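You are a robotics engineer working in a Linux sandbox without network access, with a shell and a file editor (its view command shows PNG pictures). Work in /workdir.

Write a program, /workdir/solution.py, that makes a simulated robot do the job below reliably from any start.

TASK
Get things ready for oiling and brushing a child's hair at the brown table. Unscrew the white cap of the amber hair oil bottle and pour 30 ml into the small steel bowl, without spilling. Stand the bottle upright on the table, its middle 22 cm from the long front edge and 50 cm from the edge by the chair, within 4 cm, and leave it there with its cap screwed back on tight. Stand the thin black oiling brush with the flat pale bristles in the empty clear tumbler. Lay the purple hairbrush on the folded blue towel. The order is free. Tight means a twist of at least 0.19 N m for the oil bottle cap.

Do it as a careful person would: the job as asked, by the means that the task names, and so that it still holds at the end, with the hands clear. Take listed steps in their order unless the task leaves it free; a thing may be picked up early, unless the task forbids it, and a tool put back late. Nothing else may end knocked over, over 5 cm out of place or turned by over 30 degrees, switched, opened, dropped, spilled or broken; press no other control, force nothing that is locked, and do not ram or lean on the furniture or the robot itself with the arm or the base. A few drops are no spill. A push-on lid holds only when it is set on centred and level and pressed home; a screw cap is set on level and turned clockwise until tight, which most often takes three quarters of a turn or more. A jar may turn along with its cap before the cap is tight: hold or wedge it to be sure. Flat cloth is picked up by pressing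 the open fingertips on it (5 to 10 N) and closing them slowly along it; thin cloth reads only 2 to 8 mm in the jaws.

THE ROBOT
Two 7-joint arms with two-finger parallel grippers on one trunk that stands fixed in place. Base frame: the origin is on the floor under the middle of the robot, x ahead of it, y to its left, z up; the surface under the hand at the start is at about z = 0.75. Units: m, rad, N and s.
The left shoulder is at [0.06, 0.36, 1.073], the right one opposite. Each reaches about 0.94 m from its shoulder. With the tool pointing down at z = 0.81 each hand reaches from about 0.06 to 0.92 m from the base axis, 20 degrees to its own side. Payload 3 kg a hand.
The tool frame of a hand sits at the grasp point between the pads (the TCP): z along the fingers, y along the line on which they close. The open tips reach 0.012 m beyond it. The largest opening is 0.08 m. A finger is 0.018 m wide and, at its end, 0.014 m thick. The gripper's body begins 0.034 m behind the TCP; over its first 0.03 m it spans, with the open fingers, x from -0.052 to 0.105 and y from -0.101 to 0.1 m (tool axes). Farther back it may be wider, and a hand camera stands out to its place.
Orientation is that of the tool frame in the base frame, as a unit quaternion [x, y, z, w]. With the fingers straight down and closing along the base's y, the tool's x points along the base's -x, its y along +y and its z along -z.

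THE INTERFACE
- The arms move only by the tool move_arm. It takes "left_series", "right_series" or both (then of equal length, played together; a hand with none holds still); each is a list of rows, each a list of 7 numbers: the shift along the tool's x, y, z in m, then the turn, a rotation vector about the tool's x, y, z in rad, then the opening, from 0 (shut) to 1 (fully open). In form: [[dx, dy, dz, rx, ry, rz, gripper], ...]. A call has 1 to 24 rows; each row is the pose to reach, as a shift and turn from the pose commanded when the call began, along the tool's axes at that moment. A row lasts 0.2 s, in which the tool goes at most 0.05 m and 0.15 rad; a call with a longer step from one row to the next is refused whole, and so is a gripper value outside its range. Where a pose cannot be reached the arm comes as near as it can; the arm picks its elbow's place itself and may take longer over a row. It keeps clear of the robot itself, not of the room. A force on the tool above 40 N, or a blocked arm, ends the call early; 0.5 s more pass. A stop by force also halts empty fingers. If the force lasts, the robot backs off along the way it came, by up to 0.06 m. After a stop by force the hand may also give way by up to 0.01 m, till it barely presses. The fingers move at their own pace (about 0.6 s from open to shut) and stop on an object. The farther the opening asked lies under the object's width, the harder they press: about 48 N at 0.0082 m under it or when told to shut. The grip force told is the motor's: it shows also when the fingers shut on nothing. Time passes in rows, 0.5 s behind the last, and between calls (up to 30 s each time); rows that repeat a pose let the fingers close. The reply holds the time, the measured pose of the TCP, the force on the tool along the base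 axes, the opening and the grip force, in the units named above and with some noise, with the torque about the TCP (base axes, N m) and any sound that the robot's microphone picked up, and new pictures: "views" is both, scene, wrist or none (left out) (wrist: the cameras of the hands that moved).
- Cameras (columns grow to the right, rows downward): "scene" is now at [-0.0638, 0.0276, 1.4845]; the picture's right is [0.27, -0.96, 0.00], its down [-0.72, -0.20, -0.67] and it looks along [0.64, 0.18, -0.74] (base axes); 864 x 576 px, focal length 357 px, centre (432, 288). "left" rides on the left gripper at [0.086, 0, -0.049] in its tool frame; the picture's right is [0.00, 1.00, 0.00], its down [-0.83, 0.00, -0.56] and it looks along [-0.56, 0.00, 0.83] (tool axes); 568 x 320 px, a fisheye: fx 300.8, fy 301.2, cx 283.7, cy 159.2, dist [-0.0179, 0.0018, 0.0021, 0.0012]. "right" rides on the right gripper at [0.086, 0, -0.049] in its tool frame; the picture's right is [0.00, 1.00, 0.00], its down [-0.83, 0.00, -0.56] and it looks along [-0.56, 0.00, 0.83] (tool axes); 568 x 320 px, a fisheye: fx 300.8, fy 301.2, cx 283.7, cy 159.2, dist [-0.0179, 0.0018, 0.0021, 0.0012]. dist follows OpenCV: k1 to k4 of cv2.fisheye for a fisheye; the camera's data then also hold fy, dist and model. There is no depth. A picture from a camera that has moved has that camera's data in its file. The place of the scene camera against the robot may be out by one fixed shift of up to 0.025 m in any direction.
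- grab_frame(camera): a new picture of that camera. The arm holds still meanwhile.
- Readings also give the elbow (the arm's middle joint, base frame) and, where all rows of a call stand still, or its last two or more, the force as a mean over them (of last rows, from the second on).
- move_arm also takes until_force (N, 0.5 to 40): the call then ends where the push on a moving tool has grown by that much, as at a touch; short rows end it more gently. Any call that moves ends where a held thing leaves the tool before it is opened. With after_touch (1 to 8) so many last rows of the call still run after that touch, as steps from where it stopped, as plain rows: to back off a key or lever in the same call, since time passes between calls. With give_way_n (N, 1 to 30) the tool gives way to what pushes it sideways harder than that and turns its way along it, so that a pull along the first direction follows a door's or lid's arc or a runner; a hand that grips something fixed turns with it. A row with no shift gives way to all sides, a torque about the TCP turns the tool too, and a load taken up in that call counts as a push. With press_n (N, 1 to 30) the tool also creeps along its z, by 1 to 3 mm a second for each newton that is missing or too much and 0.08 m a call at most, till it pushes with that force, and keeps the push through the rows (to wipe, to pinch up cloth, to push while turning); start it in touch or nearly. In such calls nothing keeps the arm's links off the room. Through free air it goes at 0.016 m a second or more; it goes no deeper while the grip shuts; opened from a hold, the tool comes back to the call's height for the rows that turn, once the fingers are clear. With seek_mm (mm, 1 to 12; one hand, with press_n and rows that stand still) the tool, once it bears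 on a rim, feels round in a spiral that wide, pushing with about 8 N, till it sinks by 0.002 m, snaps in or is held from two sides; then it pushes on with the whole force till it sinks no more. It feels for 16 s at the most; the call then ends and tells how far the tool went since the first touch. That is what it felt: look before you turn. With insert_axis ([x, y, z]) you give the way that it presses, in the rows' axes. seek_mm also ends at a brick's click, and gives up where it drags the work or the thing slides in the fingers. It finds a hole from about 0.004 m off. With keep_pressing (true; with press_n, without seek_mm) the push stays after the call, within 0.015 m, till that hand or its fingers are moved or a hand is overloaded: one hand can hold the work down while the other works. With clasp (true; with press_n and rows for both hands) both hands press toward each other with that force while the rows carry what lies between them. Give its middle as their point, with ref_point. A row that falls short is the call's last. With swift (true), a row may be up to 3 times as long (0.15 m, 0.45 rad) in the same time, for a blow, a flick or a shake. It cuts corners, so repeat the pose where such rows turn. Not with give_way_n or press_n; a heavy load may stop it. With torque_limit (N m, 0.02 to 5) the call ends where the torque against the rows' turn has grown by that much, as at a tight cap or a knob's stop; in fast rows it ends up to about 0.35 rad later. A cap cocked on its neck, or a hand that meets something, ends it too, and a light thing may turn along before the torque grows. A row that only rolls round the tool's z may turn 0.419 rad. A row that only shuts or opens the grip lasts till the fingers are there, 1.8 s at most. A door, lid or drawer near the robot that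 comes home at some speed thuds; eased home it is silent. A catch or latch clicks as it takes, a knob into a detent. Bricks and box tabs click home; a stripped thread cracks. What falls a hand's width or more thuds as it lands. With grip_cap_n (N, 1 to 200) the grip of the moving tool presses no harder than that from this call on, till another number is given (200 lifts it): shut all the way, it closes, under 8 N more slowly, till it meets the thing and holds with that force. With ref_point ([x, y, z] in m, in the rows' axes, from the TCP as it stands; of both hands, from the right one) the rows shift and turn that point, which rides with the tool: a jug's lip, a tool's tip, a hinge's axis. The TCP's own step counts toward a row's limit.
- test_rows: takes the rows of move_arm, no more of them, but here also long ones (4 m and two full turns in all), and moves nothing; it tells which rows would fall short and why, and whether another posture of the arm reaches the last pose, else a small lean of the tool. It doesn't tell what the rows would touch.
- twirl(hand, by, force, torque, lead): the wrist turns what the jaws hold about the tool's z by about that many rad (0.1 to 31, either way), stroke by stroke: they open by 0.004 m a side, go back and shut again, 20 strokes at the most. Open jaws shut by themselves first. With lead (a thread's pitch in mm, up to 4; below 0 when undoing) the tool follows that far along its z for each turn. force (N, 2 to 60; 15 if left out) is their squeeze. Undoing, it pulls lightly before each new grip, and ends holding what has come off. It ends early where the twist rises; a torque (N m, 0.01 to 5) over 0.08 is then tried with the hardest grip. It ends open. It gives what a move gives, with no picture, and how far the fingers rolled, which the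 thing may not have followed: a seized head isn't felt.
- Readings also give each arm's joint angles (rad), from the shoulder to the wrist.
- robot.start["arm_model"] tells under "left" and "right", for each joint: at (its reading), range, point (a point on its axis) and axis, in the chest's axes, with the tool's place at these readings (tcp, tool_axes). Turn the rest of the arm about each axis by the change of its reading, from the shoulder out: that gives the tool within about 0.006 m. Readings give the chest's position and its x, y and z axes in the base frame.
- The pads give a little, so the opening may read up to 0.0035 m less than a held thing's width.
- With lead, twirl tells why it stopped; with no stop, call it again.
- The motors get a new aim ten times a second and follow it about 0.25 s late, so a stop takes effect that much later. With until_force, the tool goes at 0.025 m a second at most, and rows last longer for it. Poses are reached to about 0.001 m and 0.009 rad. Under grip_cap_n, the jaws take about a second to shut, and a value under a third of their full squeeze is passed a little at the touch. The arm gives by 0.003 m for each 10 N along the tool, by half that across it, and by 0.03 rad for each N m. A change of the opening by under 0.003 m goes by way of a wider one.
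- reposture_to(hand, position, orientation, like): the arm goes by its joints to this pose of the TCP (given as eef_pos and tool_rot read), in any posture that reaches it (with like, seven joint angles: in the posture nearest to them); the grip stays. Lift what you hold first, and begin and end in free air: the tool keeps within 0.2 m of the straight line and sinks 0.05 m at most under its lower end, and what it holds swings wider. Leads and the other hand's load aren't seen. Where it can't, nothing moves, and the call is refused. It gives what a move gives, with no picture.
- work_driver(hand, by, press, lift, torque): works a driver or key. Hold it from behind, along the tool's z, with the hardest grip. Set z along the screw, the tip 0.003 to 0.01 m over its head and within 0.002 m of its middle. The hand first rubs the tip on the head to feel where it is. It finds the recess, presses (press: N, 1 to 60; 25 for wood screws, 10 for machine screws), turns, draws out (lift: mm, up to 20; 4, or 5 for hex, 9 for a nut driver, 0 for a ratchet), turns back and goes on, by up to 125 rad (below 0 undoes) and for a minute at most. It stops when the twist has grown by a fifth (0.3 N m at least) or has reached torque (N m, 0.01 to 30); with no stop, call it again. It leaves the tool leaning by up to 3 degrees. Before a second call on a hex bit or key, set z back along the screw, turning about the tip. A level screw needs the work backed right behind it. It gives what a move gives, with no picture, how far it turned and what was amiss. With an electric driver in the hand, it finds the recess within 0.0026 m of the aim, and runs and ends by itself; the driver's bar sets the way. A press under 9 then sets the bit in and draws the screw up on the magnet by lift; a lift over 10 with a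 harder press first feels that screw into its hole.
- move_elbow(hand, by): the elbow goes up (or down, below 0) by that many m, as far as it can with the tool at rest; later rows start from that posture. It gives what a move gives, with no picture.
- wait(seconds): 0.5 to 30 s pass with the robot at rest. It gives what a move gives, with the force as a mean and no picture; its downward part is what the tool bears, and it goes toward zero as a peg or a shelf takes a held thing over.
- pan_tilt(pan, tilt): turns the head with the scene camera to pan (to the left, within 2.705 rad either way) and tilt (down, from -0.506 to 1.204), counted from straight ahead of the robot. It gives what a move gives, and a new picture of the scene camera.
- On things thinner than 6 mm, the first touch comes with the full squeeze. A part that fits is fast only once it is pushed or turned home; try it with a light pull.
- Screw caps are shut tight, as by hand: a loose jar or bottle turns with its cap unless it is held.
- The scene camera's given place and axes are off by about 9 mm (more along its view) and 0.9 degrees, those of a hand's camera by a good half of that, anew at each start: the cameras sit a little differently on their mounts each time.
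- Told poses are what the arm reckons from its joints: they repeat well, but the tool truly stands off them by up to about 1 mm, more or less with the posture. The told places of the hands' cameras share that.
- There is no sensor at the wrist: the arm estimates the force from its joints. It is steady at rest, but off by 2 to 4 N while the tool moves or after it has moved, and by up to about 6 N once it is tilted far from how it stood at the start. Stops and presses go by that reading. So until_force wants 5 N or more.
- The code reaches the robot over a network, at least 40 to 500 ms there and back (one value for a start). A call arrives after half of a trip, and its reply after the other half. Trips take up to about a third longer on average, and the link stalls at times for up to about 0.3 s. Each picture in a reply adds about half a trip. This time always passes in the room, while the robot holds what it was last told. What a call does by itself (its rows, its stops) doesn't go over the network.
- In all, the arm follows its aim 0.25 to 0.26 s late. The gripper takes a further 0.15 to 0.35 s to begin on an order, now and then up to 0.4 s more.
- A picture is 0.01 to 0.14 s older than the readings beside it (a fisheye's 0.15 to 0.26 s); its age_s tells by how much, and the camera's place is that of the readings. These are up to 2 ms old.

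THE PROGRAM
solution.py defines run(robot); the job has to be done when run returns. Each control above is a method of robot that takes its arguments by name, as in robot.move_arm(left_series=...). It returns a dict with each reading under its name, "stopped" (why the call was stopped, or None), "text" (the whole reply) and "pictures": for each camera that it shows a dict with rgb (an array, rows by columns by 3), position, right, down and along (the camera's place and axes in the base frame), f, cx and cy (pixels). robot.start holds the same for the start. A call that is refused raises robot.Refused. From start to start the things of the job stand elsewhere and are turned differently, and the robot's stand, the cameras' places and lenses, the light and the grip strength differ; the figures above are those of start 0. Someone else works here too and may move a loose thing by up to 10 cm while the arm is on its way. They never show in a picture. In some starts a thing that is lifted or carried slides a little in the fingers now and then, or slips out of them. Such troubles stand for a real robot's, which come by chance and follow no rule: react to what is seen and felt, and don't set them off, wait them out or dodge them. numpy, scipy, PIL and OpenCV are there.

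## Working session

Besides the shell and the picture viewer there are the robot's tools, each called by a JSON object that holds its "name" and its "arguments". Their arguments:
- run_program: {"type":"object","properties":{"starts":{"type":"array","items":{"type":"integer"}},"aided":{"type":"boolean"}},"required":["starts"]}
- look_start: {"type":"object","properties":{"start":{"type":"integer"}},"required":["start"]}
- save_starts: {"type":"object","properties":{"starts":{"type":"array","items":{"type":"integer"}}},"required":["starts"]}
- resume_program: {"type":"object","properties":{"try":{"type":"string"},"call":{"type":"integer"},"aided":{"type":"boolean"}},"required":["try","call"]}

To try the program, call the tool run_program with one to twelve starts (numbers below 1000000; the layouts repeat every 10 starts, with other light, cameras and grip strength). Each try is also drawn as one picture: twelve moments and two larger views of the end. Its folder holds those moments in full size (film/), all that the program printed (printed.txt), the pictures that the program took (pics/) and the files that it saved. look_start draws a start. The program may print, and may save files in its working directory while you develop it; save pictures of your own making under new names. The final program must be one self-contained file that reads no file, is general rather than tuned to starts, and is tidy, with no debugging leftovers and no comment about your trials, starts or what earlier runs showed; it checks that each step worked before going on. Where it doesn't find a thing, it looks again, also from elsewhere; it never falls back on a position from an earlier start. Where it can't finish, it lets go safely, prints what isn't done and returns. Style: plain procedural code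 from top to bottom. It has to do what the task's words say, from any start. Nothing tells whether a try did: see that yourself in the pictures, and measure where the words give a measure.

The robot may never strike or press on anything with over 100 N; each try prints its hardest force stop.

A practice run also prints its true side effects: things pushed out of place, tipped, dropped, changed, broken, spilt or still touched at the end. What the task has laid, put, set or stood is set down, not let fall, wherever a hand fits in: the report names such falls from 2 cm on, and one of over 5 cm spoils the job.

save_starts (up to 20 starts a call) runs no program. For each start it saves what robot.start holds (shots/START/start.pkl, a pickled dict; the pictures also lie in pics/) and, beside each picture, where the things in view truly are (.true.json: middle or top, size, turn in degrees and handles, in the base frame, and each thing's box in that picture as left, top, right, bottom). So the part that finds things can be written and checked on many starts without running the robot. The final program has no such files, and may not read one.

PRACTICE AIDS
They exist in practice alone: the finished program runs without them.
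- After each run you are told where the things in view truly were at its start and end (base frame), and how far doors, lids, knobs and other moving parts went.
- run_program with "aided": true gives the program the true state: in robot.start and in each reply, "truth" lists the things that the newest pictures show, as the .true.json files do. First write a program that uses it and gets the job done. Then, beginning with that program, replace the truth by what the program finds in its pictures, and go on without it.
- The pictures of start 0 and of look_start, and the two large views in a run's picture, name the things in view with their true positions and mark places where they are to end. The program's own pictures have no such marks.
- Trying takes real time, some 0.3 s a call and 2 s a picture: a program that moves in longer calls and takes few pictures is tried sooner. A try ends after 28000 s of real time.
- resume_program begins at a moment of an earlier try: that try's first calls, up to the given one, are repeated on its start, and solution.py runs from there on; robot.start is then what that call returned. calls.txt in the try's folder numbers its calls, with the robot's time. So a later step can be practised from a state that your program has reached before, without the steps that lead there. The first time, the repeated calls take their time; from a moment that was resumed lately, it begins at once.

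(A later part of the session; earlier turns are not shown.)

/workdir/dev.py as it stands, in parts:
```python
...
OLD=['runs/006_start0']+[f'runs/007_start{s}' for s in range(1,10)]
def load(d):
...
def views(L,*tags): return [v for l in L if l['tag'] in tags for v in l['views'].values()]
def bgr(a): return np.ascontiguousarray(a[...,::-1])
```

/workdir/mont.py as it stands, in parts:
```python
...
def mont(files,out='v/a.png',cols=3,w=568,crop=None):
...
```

View /workdir/v/a.png

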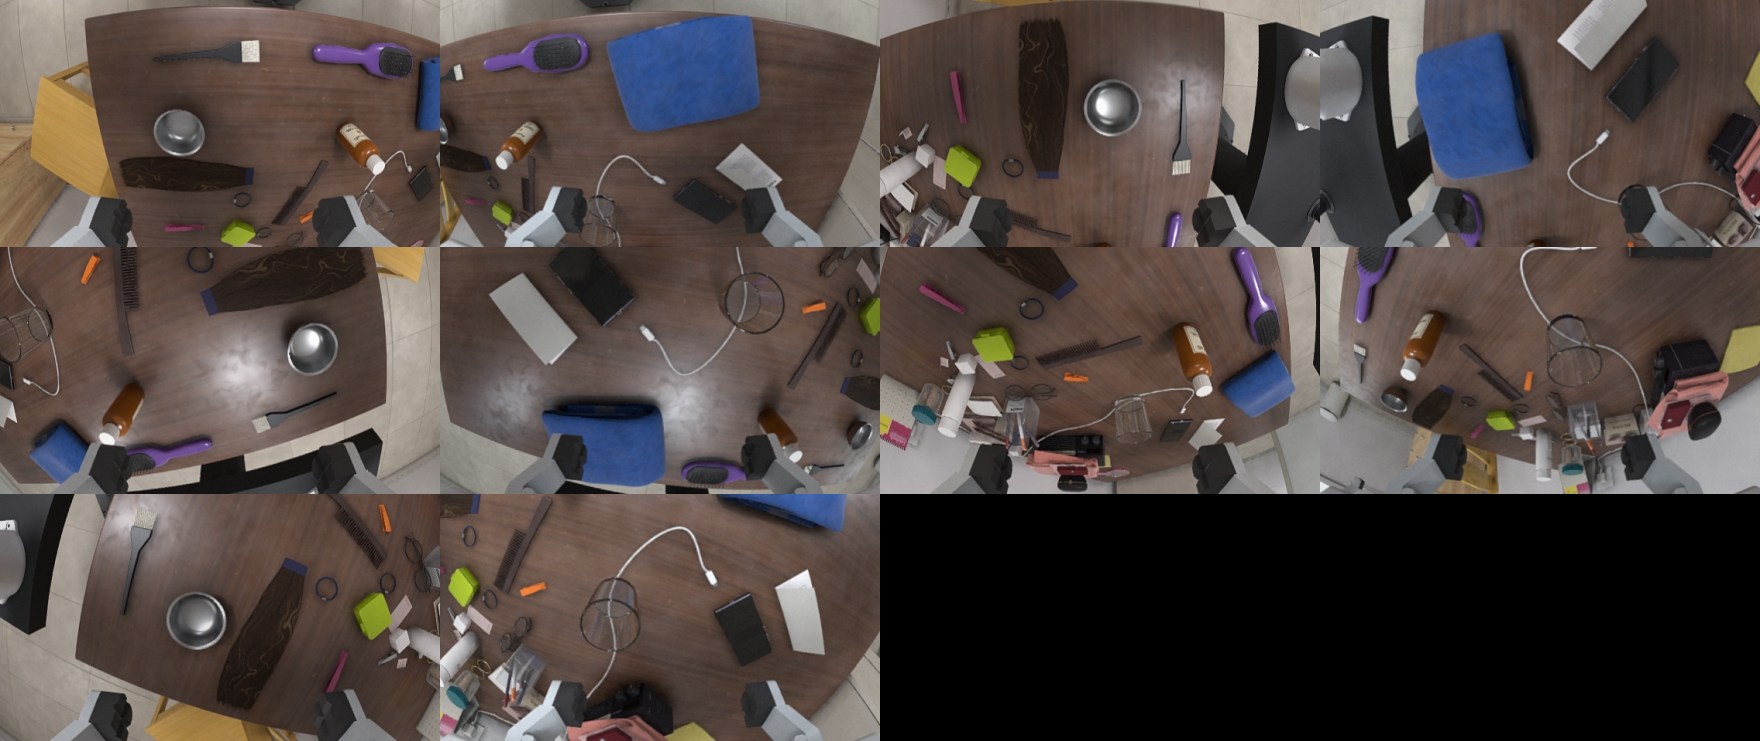

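```bash
cd /workdir; ls; echo ------; cat base.py; echo ------; cat exp4.py
```

```text
base.py
dev.py
exp1.py
exp2.py
exp3.py
exp4.py
kin.py
mont.py
pics
runs
shots
solution.py
start0
summ.py
t1.py
v
v_cam.py
------
import numpy as np, cv2, pickle
from scipy.spatial.transform import Rotation as Rot
np.set_printoptions(precision=4,suppress=True,linewidth=200)
NOW={}
GRIP={'left':1.0,'right':1.0}
LOG=[]
LEVEL=np.array([[0.,0,1],[0,-1,0],[1,0,0]])
def note(r):
    NOW.update(r); return r
def pose(h):
    return np.array(NOW[h+'_eef_pos']),Rot.from_quat(NOW[h+'_tool_rot']).as_matrix()
def tool(az,pitch=90,bank=0):
    return Rot.from_euler('ZXY',[az,bank,pitch],degrees=True).as_matrix()@LEVEL
def mid_az(h,p):
    s=1 if h=='left' else -1
    return np.degrees(np.arctan2(p[1]-0.36*s,p[0]-0.06))+(135 if h=='left' else 225)
def angles(h,p,R):
    az,bank,pitch=Rot.from_matrix(R@LEVEL.T).as_euler('ZXY',degrees=True)
    m=mid_az(h,p)
    return np.array([m+(az-m+180)%360-180,(pitch+90)%360-90,bank])
def path(h,p,R,step,turn):
    p0,R0=pose(h)
    a0,a1=angles(h,p0,R0),angles(h,p,R)
    if Rot.from_matrix(R0.T@R).magnitude()<0.6: a1[0]=a0[0]+(a1[0]-a0[0]+180)%360-180
    n=max(1,int(np.ceil(max(np.linalg.norm(p-p0)/step,np.radians(np.abs(a1-a0).sum())/turn))))
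    return [(p0+s*(p-p0),tool(*(a0+s*(a1-a0)))) for s in np.linspace(0,1,n+1)[1:]]
def rows(h,poses):
    p0,R0=pose(h)
    return [[*map(float,R0.T@(p-p0)),*map(float,Rot.from_matrix(R0.T@R).as_rotvec()),float(GRIP[h])] for p,R in poses]
def play(robot,paths,views=None,**kw):
    n=max(len(v) for v in paths.values())
    paths={h:v+[v[-1]]*(n-len(v)) for h,v in paths.items()}
    for i in range(0,n,24):
        k=dict(kw)
        if views and i+24>=n: k['views']=views
        r=note(robot.move_arm(**{h+'_series':rows(h,v[i:i+24]) for h,v in paths.items()},**k))
        if r['stopped']: print('STOP',list(paths),r['stopped']); break
    for h,v in paths.items():
        p1,R1=pose(h)
        e=np.linalg.norm(p1-v[-1][0]),Rot.from_matrix(R1.T@v[-1][1]).magnitude()
        if not r['stopped'] and (e[0]>0.005 or e[1]>0.02): print('off',h,np.round(e,4),NOW[h+'_joint angles'])
    return r
def go(robot,h,p=None,R=None,grip=None,step=0.04,turn=0.13,hold=0,**kw):
    if grip is not None: GRIP[h]=grip
    p0,R0=pose(h)
    p=p0 if p is None else np.array(p,float); R=R0 if R is None else R
    v=path(h,p,R,step,turn)
    return play(robot,{h:v+[v[-1]]*hold},**kw)
def go2(robot,L,Rr,**kw):
    return play(robot,{'left':path('left',np.array(L[0]),L[1],.04,.13),'right':path('right',np.array(Rr[0]),Rr[1],.04,.13)},**kw)
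TRUTH={}
def snap(robot,cam,tag):
    g=robot.grab_frame(camera=cam)
    return keep(g,tag)
def keep(g,tag):
    for t in g.get('truth',[]): TRUTH[t['name']]=t
    LOG.append(dict(tag=tag,pics=g['pictures'],truth=g.get('truth'),all=dict(TRUTH),now={k:v for k,v in NOW.items() if k not in('pictures','truth','text')}))
    return g
def dump():
    for l in LOG:
        for c,p in l['pics'].items():
            if isinstance(p['rgb'],np.ndarray): p['rgb']=cv2.imencode('.png',p['rgb'])[1].tobytes()
    pickle.dump(LOG,open('log.pkl','wb'))
def C(n): return np.array(TRUTH[n]['centre'])
def rel(h,n):
    p,R=pose(h); return np.round(R.T@(C(n)-p),3)
def st(tag,h,*names):
    print(tag,'t',NOW['clock'],h,'open',NOW[h+'_opening'],NOW[h+'_grasp_force'],'F',NOW[h+'_ft_force'],*[(n,rel(h,n).tolist(),TRUTH[n].get('tilt')) for n in names])
SURVEY=[(([0.40,0.25,1.06],(180,80)),([0.40,-0.25,1.06],(180,80))),
        (([0.52,0.30,1.05],(90,70)),([0.52,-0.32,1.05],(270,70))),
        (([0.62,0.22,1.04],(10,75)),([0.58,-0.20,1.04],(340,80))),
        (([0.58,0.20,1.03],(130,105)),([0.52,-0.22,1.03],(230,105))),
        (([0.62,0.16,1.03],(200,85)),([0.52,-0.28,1.03],(110,70)))]
def survey(robot):
    for L,R in SURVEY:
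        keep(go2(robot,(L[0],tool(*L[1])),(R[0],tool(*R[1])),views='wrist'),'survey')
------
Z=np.array([0,0,1.])
PARK={'left':([0.45,0.33,1.08],tool(150)),'right':([0.45,-0.33,1.08],tool(200))}
def park(robot,h): go(robot,h,*PARK[h])
def hairbrush(robot):
    t=TRUTH['hairbrush']; c=C('hairbrush'); u=np.array(t['handles'][0])-c; u[2]=0; u/=np.linalg.norm(u)
    b=C('hair oil bottle')
    s=max((0.04,0.06,0.08,0.095),key=lambda s:min(0.065,abs((c+s*u-b)@u) if np.linalg.norm((c+s*u-b)[:2])<0.135 else 1)-s*0.01)
    az=np.degrees(np.arctan2(-u[1],-u[0]))
    flip=abs((az-90+180)%360-180)>90
    if flip: az+=180
    g=c+s*u; g[2]=0.764
    go(robot,'left',[g[0],g[1],1.0],tool(az),grip=0.6)
    go(robot,'left',[g[0],g[1],0.93]); snap(robot,'left','hb_above')
    if np.linalg.norm(C('hairbrush')-c)>0.004: print('MOVED hairbrush'); return hairbrush(robot)
    go(robot,'left',g+0.02*Z,step=0.03); go(robot,'left',g,until_force=8)
    go(robot,'left',grip=0,hold=4); snap(robot,'left','hb_grip'); st('hb grip','left','hairbrush')
    go(robot,'left',g+0.18*Z,step=0.03); snap(robot,'left','hb_lift'); st('hb lift','left','hairbrush')
    w=C('folded hand towel'); yaw=TRUTH['folded hand towel']['yaw']
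    az2=min((yaw,yaw+180),key=lambda a:abs((a-100+180)%360-180))
    R=tool(az2); off=R[:,0]*(s if flip else -s)
    go(robot,'left',[*(w+off)[:2],0.94],R,step=0.03); snap(robot,'left','hb_carry'); st('hb carry','left','hairbrush')
    if np.linalg.norm(C('folded hand towel')-w)>0.004: print('MOVED towel'); w=C('folded hand towel')
    go(robot,'left',[*(w+off)[:2],0.85],R,step=0.03)
    go(robot,'left',[*(w+off)[:2],0.80],R,until_force=6); snap(robot,'left','hb_down'); st('hb down','left','hairbrush'); print(pose('left')[0],TRUTH['hairbrush'])
    go(robot,'left',grip=0.6,hold=4)
    go(robot,'left',pose('left')[0]+0.16*Z); snap(robot,'left','hb_done'); print(TRUTH['hairbrush'])
    park(robot,'left')
def brush(robot):
    c=C('oiling brush'); yaw=TRUTH['oiling brush']['yaw']; u=np.array([np.cos(np.radians(yaw)),np.sin(np.radians(yaw)),0])
    g=c-0.05*u
    m=mid_az('right',g)
    B=abs((yaw-m+180)%360-180)<145
    tilt=25 if B else 10
    R=tool(yaw,90-tilt) if B else tool(yaw+180,90+tilt)
    g[2]=0.7505+0.012*np.cos(np.radians(tilt))+0.009*np.sin(np.radians(tilt))
    go(robot,'right',[g[0],g[1],1.0],R,grip=0.4)
    go(robot,'right',[g[0],g[1],0.90]); snap(robot,'right','ob_above')
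    if np.linalg.norm(C('oiling brush')-c)>0.004: print('MOVED oiling brush'); return brush(robot)
    go(robot,'right',g+0.02*Z,step=0.03); go(robot,'right',g,until_force=8)
    go(robot,'right',grip=0,hold=4); snap(robot,'right','ob_grip'); st('ob grip','right','oiling brush')
    p,R=pose('right'); tip=R.T@(c+0.0845*u-p)
    go(robot,'right',g+0.24*Z,step=0.03); snap(robot,'right','ob_lift'); st('ob lift','right','oiling brush')
    w=C('tumbler'); head=np.degrees(np.arctan2(w[1]+0.36,w[0]-0.06))
    rho=90-tilt-15
    R=tool(head+200,90+rho) if B else tool(head+60,90-rho)
    top=np.array([w[0],w[1],0.89])
    go(robot,'right',top-R@tip+0.03*Z,R,step=0.03); snap(robot,'right','ob_carry'); snap(robot,'scene','ob_carry_s');st('ob carry','right','oiling brush'); print(NOW['right_joint angles'])
    if np.linalg.norm(C('tumbler')-w)>0.004: print('MOVED tumbler'); w=C('tumbler'); top[:2]=w[:2]
    go(robot,'right',top-R@tip,R)
    top[2]=0.79; go(robot,'right',top-R@tip,R,step=0.02)
    top[2]=0.755; go(robot,'right',top-R@tip,R,until_force=5); snap(robot,'right','ob_down'); st('ob down','right','oiling brush'); print('tip',pose('right')[0]+pose('right')[1]@tip,TRUTH['oiling brush'])
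    go(robot,'right',grip=0.5,hold=4)
    go(robot,'right',pose('right')[0]-0.07*R[:,2],step=0.02); snap(robot,'right','ob_done');snap(robot,'scene','ob_done_s'); print(TRUTH['oiling brush'],TRUTH['tumbler'])
    go(robot,'right',pose('right')[0]+0.1*Z)
    park(robot,'right')
def oil(robot):
    b=C('oil bottle cap'); D=tool(100)
    go(robot,'left',[b[0],b[1],1.02],D,grip=0.7)
    go(robot,'left',[b[0],b[1],0.94],D); snap(robot,'left','cap_above')
    if np.linalg.norm(C('oil bottle cap')-b)>0.004: print('MOVED bottle'); return oil(robot)
    go(robot,'left',[b[0],b[1],0.91],D); snap(robot,'left','cap_near')
    go(robot,'left',[b[0],b[1],0.873],D,step=0.02)
    go(robot,'left',grip=0,hold=4); snap(robot,'left','cap_grip'); st('cap grip','left','oil bottle cap','hair oil bottle')
    H=np.array([0.5,0.0,1.03])
    go(robot,'left',[b[0],b[1],1.0],D,step=0.02);go(robot,'left',H,D,step=0.02); snap(robot,'left','cap_lift'); st('cap lift','left','oil bottle cap','hair oil bottle')
    G=C('hair oil bottle')+(0.032-0.061)*Z
    Rh=tool(100,0)
    go(robot,'right',G-0.16*Rh[:,2]+0.06*Z,tool(110,60),grip=1)
    go(robot,'right',G-0.10*Rh[:,2],Rh); snap(robot,'right','side_pre')
    go(robot,'right',G,Rh,step=0.02)
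    go(robot,'right',grip=0,hold=4); snap(robot,'right','side_grip'); st('side grip','right','hair oil bottle')
    G=pose('right'); top=pose('left')[0]
    r=note(robot.twirl(hand='left',by=-12,force=40,lead=-3)); print(r['stopped'],[l for l in r['text'].split('\n') if 'rolled' in l],pose('left')[0]-top)
    off=pose('left')
    go(robot,'left',off[0]+0.03*Z,step=0.01,until_force=10); snap(robot,'left','cap_off'); st('cap off','left','oil bottle cap')
    snap(robot,'right','neck'); st('neck','right','hair oil bottle')
    go(robot,'left',off[0]+0.07*Z,D); snap(robot,'left','cap_off2')
    go(robot,'left',[0.48,0.16,1.09],D,step=0.03)
    bowl=C('steel oil bowl'); lip=np.array([0.09,0,0.009])
    def watch():
        R=tool(100,110); d=R[:,0].copy(); d[2]=0; d/=np.linalg.norm(d); d=np.array([np.cos(np.radians(100)),np.sin(np.radians(100)),0])
        return np.array([bowl[0],bowl[1],0.765])+0.154*d+0.171*Z-R@np.array([0.086,0,-0.049]),R
    def at(th):
        R=tool(105,th); t=np.radians(th)
        h=0.788+0.012+max(0.013*np.sin(t)+0.04/np.tan(t),0.008)
        h=max(h,0.79+0.122*np.cos(t)+0.013*np.sin(t))
        return np.array([bowl[0],bowl[1]-0.005,h])-R@lip,R
    p,R=at(55)
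    go(robot,'right',[p[0],p[1]-0.03,0.95],tool(105,0),step=0.02)
    go(robot,'right',p,R,step=0.02,turn=0.06); snap(robot,'right','pour_pre'); st('pour pre','right','hair oil bottle')
    p,R=watch(); go(robot,'left',p+[0,0.03,0.08],R,step=0.03); snap(robot,'left','watch0')
    if np.linalg.norm(C('steel oil bowl')-bowl)>0.004:
        print('MOVED bowl'); bowl=C('steel oil bowl'); go(robot,'right',pose('right')[0]+0.05*Z);go(robot,'right',*at(55))
    go(robot,'right',*at(72),step=0.02,turn=0.04)
    go(robot,'left',*watch(),step=0.03); snap(robot,'left','watch')
    for th in range(78,94,3):
        go(robot,'right',*at(th),step=0.01,turn=0.02); note(robot.wait(seconds=2)); snap(robot,'left','pour%d'%th)
    note(robot.wait(seconds=2)); snap(robot,'left','pour_end')
    go(robot,'right',*at(70),step=0.01,turn=0.05); snap(robot,'left','poured'); st('poured L','left','oil bottle cap'); snap(robot,'right','poured_r'); st('poured R','right','hair oil bottle')
    go(robot,'left',[0.48,0.16,1.09],D,step=0.03)
    p=pose('right')[0]
    go(robot,'right',[p[0],p[1],0.95],tool(105,0),step=0.02,turn=0.06)
    go(robot,'right',*G,step=0.02); go(robot,'right',*G); snap(robot,'right','neck2'); st('back R','right','hair oil bottle')
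    go(robot,'left',off[0]+0.06*Z,D,step=0.03); go(robot,'left',off[0]+0.03*Z,D); snap(robot,'left','cap_over'); st('back L','left','oil bottle cap')
    d=C('hair oil bottle')-C('oil bottle cap'); d[2]=0; print('offset',d)
    if np.linalg.norm(d)<0.002: d*=0
    go(robot,'left',off[0]+d+0.012*Z,D);go(robot,'left',off[0]+d-0.012*Z,D,until_force=6); print('seat',pose('left')[0]-top)
    r=note(robot.twirl(hand='left',by=12,force=30,lead=3,torque=0.3)); print(r['stopped'],[l for l in r['text'].split('\n') if 'rolled' in l],pose('left')[0]-top)
    GRIP['left']=NOW['left_opening']/0.08
    snap(robot,'left','cap_on'); st('cap on','left','oil bottle cap'); print(C('oil bottle cap')-C('hair oil bottle'),TRUTH['oil bottle cap']['yaw'],TRUTH['hair oil bottle']['yaw'])
    go(robot,'left',grip=0.6,hold=2); go(robot,'left',top+d,D); go(robot,'left',grip=0,hold=4)
    go(robot,'right',grip=1,hold=4); go(robot,'right',G[0]-0.1*Rh[:,2],step=0.03); go(robot,'right',G[0]-0.16*Rh[:,2]+0.06*Z,tool(110,60)); park(robot,'right')
    s=np.array(TRUTH['table front strip']['top']); goal=np.array([s[0]+0.092,s[1]-0.13,0.873])
    go(robot,'left',goal+0.03*Z,D,step=0.02); snap(robot,'left','goal_above'); st('goal','left','oil bottle cap','hair oil bottle')
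    go(robot,'left',goal-0.005*Z,D,until_force=5); go(robot,'left',grip=0.7,hold=4); go(robot,'left',goal+0.12*Z); snap(robot,'left','goal_done')
    park(robot,'left')
def run(robot):
    note(robot.start); keep(robot.start,'start')
    try:
        survey(robot); go2(robot,PARK['left'],PARK['right']); snap(robot,'scene','parked')
        hairbrush(robot); brush(robot); oil(robot)
    finally: dump()
```

```bash
cd /workdir; cat v_cam.py; echo -----; cat dev.py; echo -----; cat t1.py; echo ----; cat kin.py; echo ----; cat mont.py; ls runs
```

```text
# ---------------------------------------------------------------- cameras

def make_view(hand, picture):
    """A hand camera's picture together with its told pose and lens."""
    return dict(hand=hand, rgb=np.ascontiguousarray(picture['rgb']),
                told_at=np.array(picture['position'], float),
                told_axes=Rot.from_matrix(np.array(
                    [picture['right'], picture['down'], picture['along']]).T).as_matrix(),
                focal=np.array([picture['f'], picture['fy']]),
                centre=np.array([picture['cx'], picture['cy']]),
                dist=np.array(picture['dist'], float))


def camera_pose(view, mount=None):
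    """Place and axes of the camera, corrected for how it sits on its mount."""
    mount = MOUNT[view['hand']] if mount is None else mount
    axes = view['told_axes']
    return view['told_at'] + axes @ mount[:3], axes @ Rot.from_rotvec(mount[3:]).as_matrix()


def lens_factor(view, angle):
    a2, k = angle * angle, view['dist']
    return 1 + a2 * (k[0] + a2 * (k[1] + a2 * (k[2] + a2 * k[3])))


def project(view, points):
    """Pixels of base-frame points."""
    at, axes = camera_pose(view)
    local = (np.asarray(points) - at) @ axes
    off_axis = np.hypot(local[..., 0], local[..., 1]) + 1e-12
    angle = np.arctan2(off_axis, local[..., 2])
    scale = angle * lens_factor(view, np.minimum(angle, 1.3)) / off_axis
    return view['centre'] + view['focal'] * local[..., :2] * scale[..., None]


def local_rays(view, pixels):
    """Unit rays through pixels, in the camera's own axes."""
    flat = (np.asarray(pixels, float) - view['centre']) / view['focal']
    bent = np.linalg.norm(flat, axis=-1) + 1e-12
    angle = bent
    for _ in range(4):
        angle = bent / lens_factor(view, angle)
    return np.concatenate([flat * (np.sin(angle) / bent)[..., None], np.cos(angle)[..., None]], -1)


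def at_height(view, pixels, z):
    """Where the rays through pixels meet the level plane at height z."""
    at, axes = camera_pose(view)
    rays = local_rays(view, pixels) @ axes.T
    return at + rays * ((z - at[2]) / np.minimum(rays[..., 2], -1e-3))[..., None]


def sample(image, pixels):
    """Values of an image at sub-pixel places."""
    flat = np.asarray(pixels, np.float32).reshape(-1, 2)
    padded = np.resize(flat, (-(-len(flat) // 1024) * 1024, 2)).reshape(-1, 1024, 2)
    values = cv2.remap(image, padded, None, cv2.INTER_LINEAR, borderMode=cv2.BORDER_REPLICATE)
    return values.reshape(-1, *image.shape[2:])[:len(flat)].reshape(pixels.shape[:-1] + image.shape[2:])


def in_picture(view, pixels, margin=2):
    height, width = view['rgb'].shape[:2]
    return ((pixels[..., 0] > margin) & (pixels[..., 0] < width - 1 - margin)
            & (pixels[..., 1] > margin) & (pixels[..., 1] < height - 1 - margin))


def in_sight(view, pixels):
    """Inside the picture and not behind the hand's own fingers."""
    u, v = pixels[..., 0] - view['centre'][0], pixels[..., 1]
    inner = max(view.get('opening', 0.08) * 1250 - 15, 0) if not view.get('holding') else -1
    return in_picture(view, pixels) & ~((v > 232) & (np.abs(u) > inner) & (np.abs(u) < 250))


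def grid(centre, half, cell):
    """Square-celled grid of base x (rows) and y (columns) round a centre."""
    half = np.broadcast_to(half, 2)
    xs, ys = (centre[i] + np.arange(-int(half[i] / cell), int(half[i] / cell) + 1) * cell for i in (0, 1))
    return np.stack(np.meshgrid(xs, ys, indexing='ij'), -1)


def lifted(xy, z):
    xy = np.asarray(xy, float)[..., :2]
    return np.concatenate([xy, np.broadcast_to(z, xy.shape[:-1])[..., None]], -1)


def plan_view(view, cells, z, image=None):
    """The picture laid onto the level plane at height z, and where that plane is seen."""
    pixels = project(view, lifted(cells, z))
    return sample(view['rgb'] if image is None else image, pixels), in_sight(view, pixels)


def match_views(views, reach):
    """Pairs of rays to the same small marks on the table, from every two views."""
    cell, half = 0.0015, 9
    cells = grid((0.6, 0.0), (0.3, 0.55), cell)
    maps = []
    for view in views:
        rgb, seen = plan_view(view, cells, WORLD['table'])
        seen &= np.linalg.norm(cells - view['told_at'][:2], axis=-1) < 0.42
        fine = cv2.GaussianBlur(np.log(rgb.astype(np.float32) + 12), (0, 0), 0.8)
        maps.append((fine - cv2.GaussianBlur(fine, (0, 0), 6),
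                     cv2.erode(seen.astype(np.uint8), np.ones((2 * half + 3,) * 2), borderValue=0)))
    pairs = []
    for i, (first, seen) in enumerate(maps):
        corners = cv2.goodFeaturesToTrack(first.mean(2), 150, 0.004, 10, mask=seen, blockSize=7)
        for col, row in ([] if corners is None else corners[:, 0].astype(int)):
            span = half + reach
            if min(row, col) < span or row + span >= cells.shape[0] or col + span >= cells.shape[1]:
                continue
            patch = first[row - half:row + half + 1, col - half:col + half + 1]
            for j, (second, other_seen) in enumerate(maps):
                if j == i or not other_seen[row, col]:
                    continue
                score = cv2.matchTemplate(second[row - span:row + span + 1, col - span:col + span + 1],
                                          patch, cv2.TM_CCOEFF_NORMED)
                r, c = np.unravel_index(score.argmax(), score.shape)
                if score[r, c] < 0.8 or min(r, c) == 0 or max(r, c) == 2 * reach:
                    continue
                shift = np.array([r + peak_offset(score[r - 1:r + 2, c]),
                                  c + peak_offset(score[r, c - 1:c + 2])]) - reach
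                pairs.append((i, j, *cells[row, col], *(cells[row, col] + shift * cell)))
    pairs = np.array(pairs).reshape(-1, 6)
    index = pairs[:, :2].astype(int)
    rays = np.zeros((len(pairs), 2, 3))
    for k, view in enumerate(views):
        at, axes = camera_pose(view)
        for side in (0, 1):
            mine = index[:, side] == k
            rays[mine, side] = (lifted(pairs[mine, 2 + 2 * side:4 + 2 * side], WORLD['table']) - at) @ axes
    return index, rays


def peak_offset(three):
    """Sub-sample place of a peak from the three values round it."""
    return 0.5 * (three[0] - three[2]) / min(three[0] - 2 * three[1] + three[2], -1e-9)


def calibrate(views):
    """Finds how the hand cameras sit on their mounts: all views must agree on the table's marks."""
    def misfit(x):
        poses = [camera_pose(view, x[:6] if view['hand'] == 'left' else x[6:]) for view in views]
        at, axes = np.array([p[0] for p in poses])[index], np.array([p[1] for p in poses])[index]
        ways = np.einsum('nsij,nsj->nsi', axes, rays)
        slope = ways[..., :2] / ways[..., 2:]
        spots = at[..., :2] + slope * (WORLD['table'] - at[..., 2:])
        gap, parallax = spots[:, 0] - spots[:, 1], slope[:, 0] - slope[:, 1]
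        size = np.linalg.norm(parallax, axis=1) + 1e-9
        across = (gap[:, 0] * parallax[:, 1] - gap[:, 1] * parallax[:, 0]) / size
        along = (gap * parallax).sum(1) / size + 0.003 * size
        return np.concatenate([across / 0.0006, along / np.hypot(0.0006, 0.012 * size),
                               x / np.tile([0.01] * 3 + [0.02] * 3, 2)])

    for reach, scale in ((14, 4.0), (4, 1.0)):
        index, rays = match_views(views, reach)
        if len(index) < 100:
            return False
        fit = least_squares(misfit, np.r_[MOUNT['left'], MOUNT['right']],
                            loss='cauchy', f_scale=scale, x_scale=0.005)
        MOUNT['left'], MOUNT['right'] = fit.x[:6], fit.x[6:]
    DEBUG.update(n=len(index),res=np.median(np.abs(fit.fun[:len(index)]))*0.6)
    return True
-----
import numpy as np, cv2, pickle, time, sys
from scipy.spatial.transform import Rotation as Rot
from scipy.optimize import least_squares
from scipy import ndimage
from mont import mont
np.set_printoptions(precision=4,suppress=True,linewidth=200)
MOUNT={'left':np.zeros(6),'right':np.zeros(6)}
WORLD={'table':0.75}
DEBUG={}
exec(open('v_cam.py').read())
OLD=['runs/006_start0']+[f'runs/007_start{s}' for s in range(1,10)]
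def load(d):
    L=pickle.load(open(d+'/log.pkl','rb'))
    for l in L:
        l['views']={}
        for c,p in l['pics'].items():
            p['rgb']=cv2.imdecode(np.frombuffer(p['rgb'],np.uint8),1)
            if c!='scene':
                l['views'][c]=v=make_view(c,p); v['opening']=l['now'][c+'_opening']; v['holding']=l['now'][c+'_grasp_force']>3; v['tag']=l['tag']; v['truth']=l['all']
    return L
def views(L,*tags): return [v for l in L if l['tag'] in tags for v in l['views'].values()]
def bgr(a): return np.ascontiguousarray(a[...,::-1])
-----
from dev import *
for d in OLD:
    L=load(d)
    for tags in(('survey',),('survey','hb_above','hb_done','ob_above','ob_done','cap_above','goal_done','watch0','ob_lift','hb_lift')):
        MOUNT['left']=np.zeros(6);MOUNT['right']=np.zeros(6);t=time.time()
        calibrate(views(L,*tags))
        print(d[-6:],np.round(MOUNT['left']*1000,1),np.round(MOUNT['right']*1000,1),DEBUG['n'],round(DEBUG['res'],2),round(time.time()-t,1))
----
import numpy as np, pickle
from scipy.spatial.transform import Rotation as Rot
S=pickle.load(open('/workdir/shots/0/start.pkl','rb'))
def mk(S,h):
    m=S['arm_model'][h]
    c=np.array(S['chest position'])
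    return dict(at=np.array(m['at']),rng=np.array(m['range']),pt=np.array(m['point'])+c,ax=np.array(m['axis'])/np.linalg.norm(m['axis'],axis=1)[:,None],tcp=np.array(m['tcp'])+c,R=Rot.from_matrix(np.array(m['tool_axes']).T).as_matrix())
M={h:mk(S,h) for h in('left','right')}
def rodr(a,t):
    K=np.array([[0,-a[2],a[1]],[a[2],0,-a[0]],[-a[1],a[0],0]])
    return np.eye(3)+np.sin(t)*K+(1-np.cos(t))*K@K
def fk(h,q):
    m=M[h];R=np.eye(3);t=np.zeros(3);P=[];A=[]
    for i in range(7):
        p=R@m['pt'][i]+t;a=R@m['ax'][i];P.append(p);A.append(a)
        Ri=rodr(a,q[i]-m['at'][i]);R=Ri@R;t=Ri@(t-p)+p
    return R@m['tcp']+t,R@m['R'],np.array(P),np.array(A)
def ik(h,p,R,q0,it=150,null=0.05):
    m=M[h];q=np.array(q0,float);mid=m['rng'].mean(1);half=np.diff(m['rng'],axis=1)[:,0]/2
    for k in range(it):
        x,Rx,P,A=fk(h,q)
        e=np.r_[p-x,0.3*Rot.from_matrix(R@Rx.T).as_rotvec()]
        J=np.vstack([np.cross(A,x-P).T,0.3*A.T])
        Ji=J.T@np.linalg.inv(J@J.T+1e-4*np.eye(6))
        dq=Ji@e
        if k<it-10:
            u=(q-mid)/half
            dq+=(np.eye(7)-Ji@J)@(-null*(u**5*4+0.1*u))
        dq*=min(1,0.3/(np.abs(dq).max()+1e-9))
        q=np.clip(q+dq,m['rng'][:,0],m['rng'][:,1])
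    return q,np.linalg.norm(e),np.minimum(q-m['rng'][:,0],m['rng'][:,1]-q).min()
def tool(az,pitch):
    z=np.array([np.cos(az)*np.cos(pitch),np.sin(az)*np.cos(pitch),-np.sin(pitch)])
    x=np.array([np.cos(az)*np.sin(pitch),np.sin(az)*np.sin(pitch),np.cos(pitch)])
    return np.c_[x,np.cross(z,x),z]
if __name__=='__main__':
    np.set_printoptions(precision=2,suppress=True,linewidth=200)
    rng=np.random.default_rng(0)
    for h,azs in (('left',[0,-30,-60,-90,-120]),('right',[0,30,60,90,120])):
      for az in azs:
        for z in (0.81,):
            sols=[]
            for t in range(12):
                q0=M[h]['at']+rng.normal(size=7)*np.array([.5,.4,.5,.3,1.5,.8,1.5])
                q,e,mg=ik(h,np.array([0.53,0.03,z]),tool(np.radians(az),0.0),q0)
                if e<1e-3 and not any(np.abs(q-s[0]).max()<0.4 for s in sols): sols.append((q,mg))
            for q,mg in sorted(sols,key=lambda s:-s[1]):
                _,_,P,_=fk(h,q)
                print(h,az,z,q,round(mg,2),'elbow',P[3],'wrist',P[5])
----
import sys,cv2,numpy as np
def mont(files,out='v/a.png',cols=3,w=568,crop=None):
    ims=[]
    for f in files:
        im=cv2.imread(f) if isinstance(f,str) else f
        if im is None: continue
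        if crop: im=im[crop[1]:crop[3],crop[0]:crop[2]]
        im=cv2.resize(im,(w,int(im.shape[0]*w/im.shape[1])),interpolation=cv2.INTER_CUBIC if w>im.shape[1] else cv2.INTER_AREA)
        if isinstance(f,str): cv2.putText(im,'/'.join(f.split('/')[-3:]).replace('pics/',''),(4,14),0,0.45,(0,255,0),1)
        ims.append(im)
    rows=[]
    for i in range(0,len(ims),cols):
        r=ims[i:i+cols];h=max(a.shape[0] for a in r)
        r=[np.pad(a,((0,h-a.shape[0]),(0,0),(0,0))) for a in r]+[np.zeros((h,w,3),np.uint8)]*(cols-len(r))
        rows.append(np.hstack(r))
    cv2.imwrite(out,np.vstack(rows))
if __name__=='__main__':
    mont(sys.argv[3:],cols=int(sys.argv[1]),w=int(sys.argv[2]))
002_start1
003_start4
004_start4
005_start4
006_start0
007_start1
007_start2
007_start3
007_start4
007_start5
007_start6
007_start7
007_start8
007_start9
```

View /workdir/start0/pics/000_scene.png

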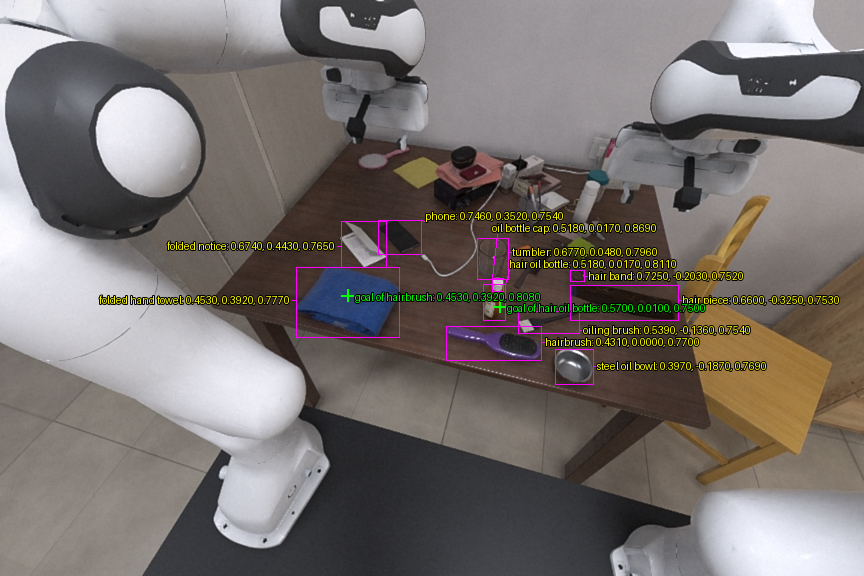

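```bash
cd /workdir; cat > t2.py <<'E'
from dev import *
L=load(OLD[2])
vs=views(L,'survey')
mont([bgr(v['rgb']) for v in vs],cols=3,w=568)
print(L[1]['pics']['left'].keys(), [ (l['tag'],[p.get('age_s') for p in l['pics'].values()]) for l in L[:10]])
E
python3 t2.py
```

```text
dict_keys(['position', 'right', 'down', 'along', 'f', 'cx', 'cy', 'fy', 'dist', 'model', 'age_s', 'rgb']) [('start', [0.048, 0.168, 0.172]), ('survey', [0.161, 0.165]), ('survey', [0.157, 0.161]), ('survey', [0.175, 0.179]), ('survey', [0.176, 0.18]), ('survey', [0.176, 0.18]), ('parked', [0.026]), ('hb_above', [0.167]), ('hb_grip', [0.167]), ('hb_lift', [0.159])]
```

View /workdir/v/a.png

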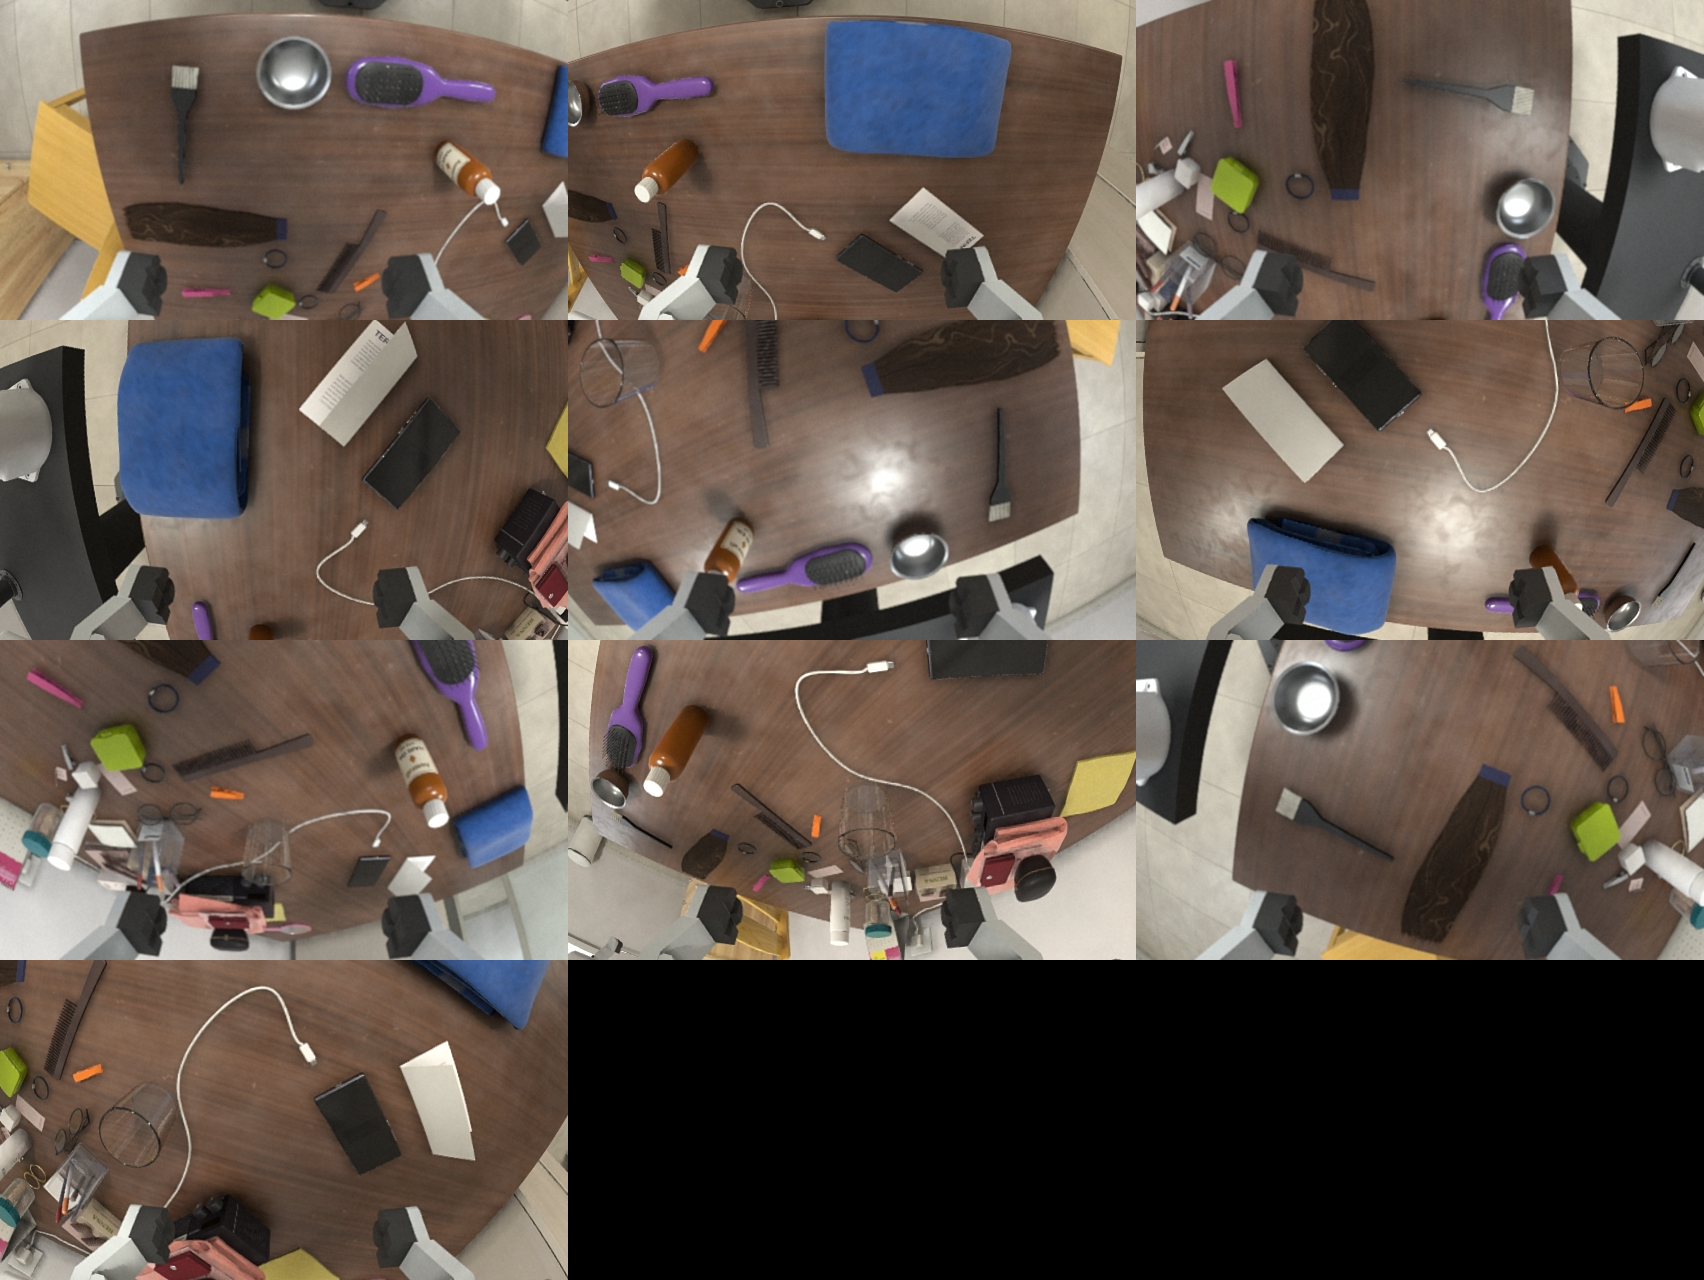

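```bash
cd /workdir; cat > t2.py <<'E'
from dev import *
L=load(OLD[int(sys.argv[1])])
ims=[]
for t in sys.argv[3:]:
  for v in views(L,t):
    a=bgr(v['rgb']); cv2.putText(a,t+' '+v['hand'],(4,14),0,0.5,(0,255,0),1); ims.append(a)
mont(ims,cols=int(sys.argv[2]),w=568)
E
python3 t2.py 5 3 cap_above cap_near cap_grip side_pre side_grip cap_off neck cap_off2 pour_pre watch pour_end neck2 cap_over cap_on goal_above
```

```text
(no output)
```

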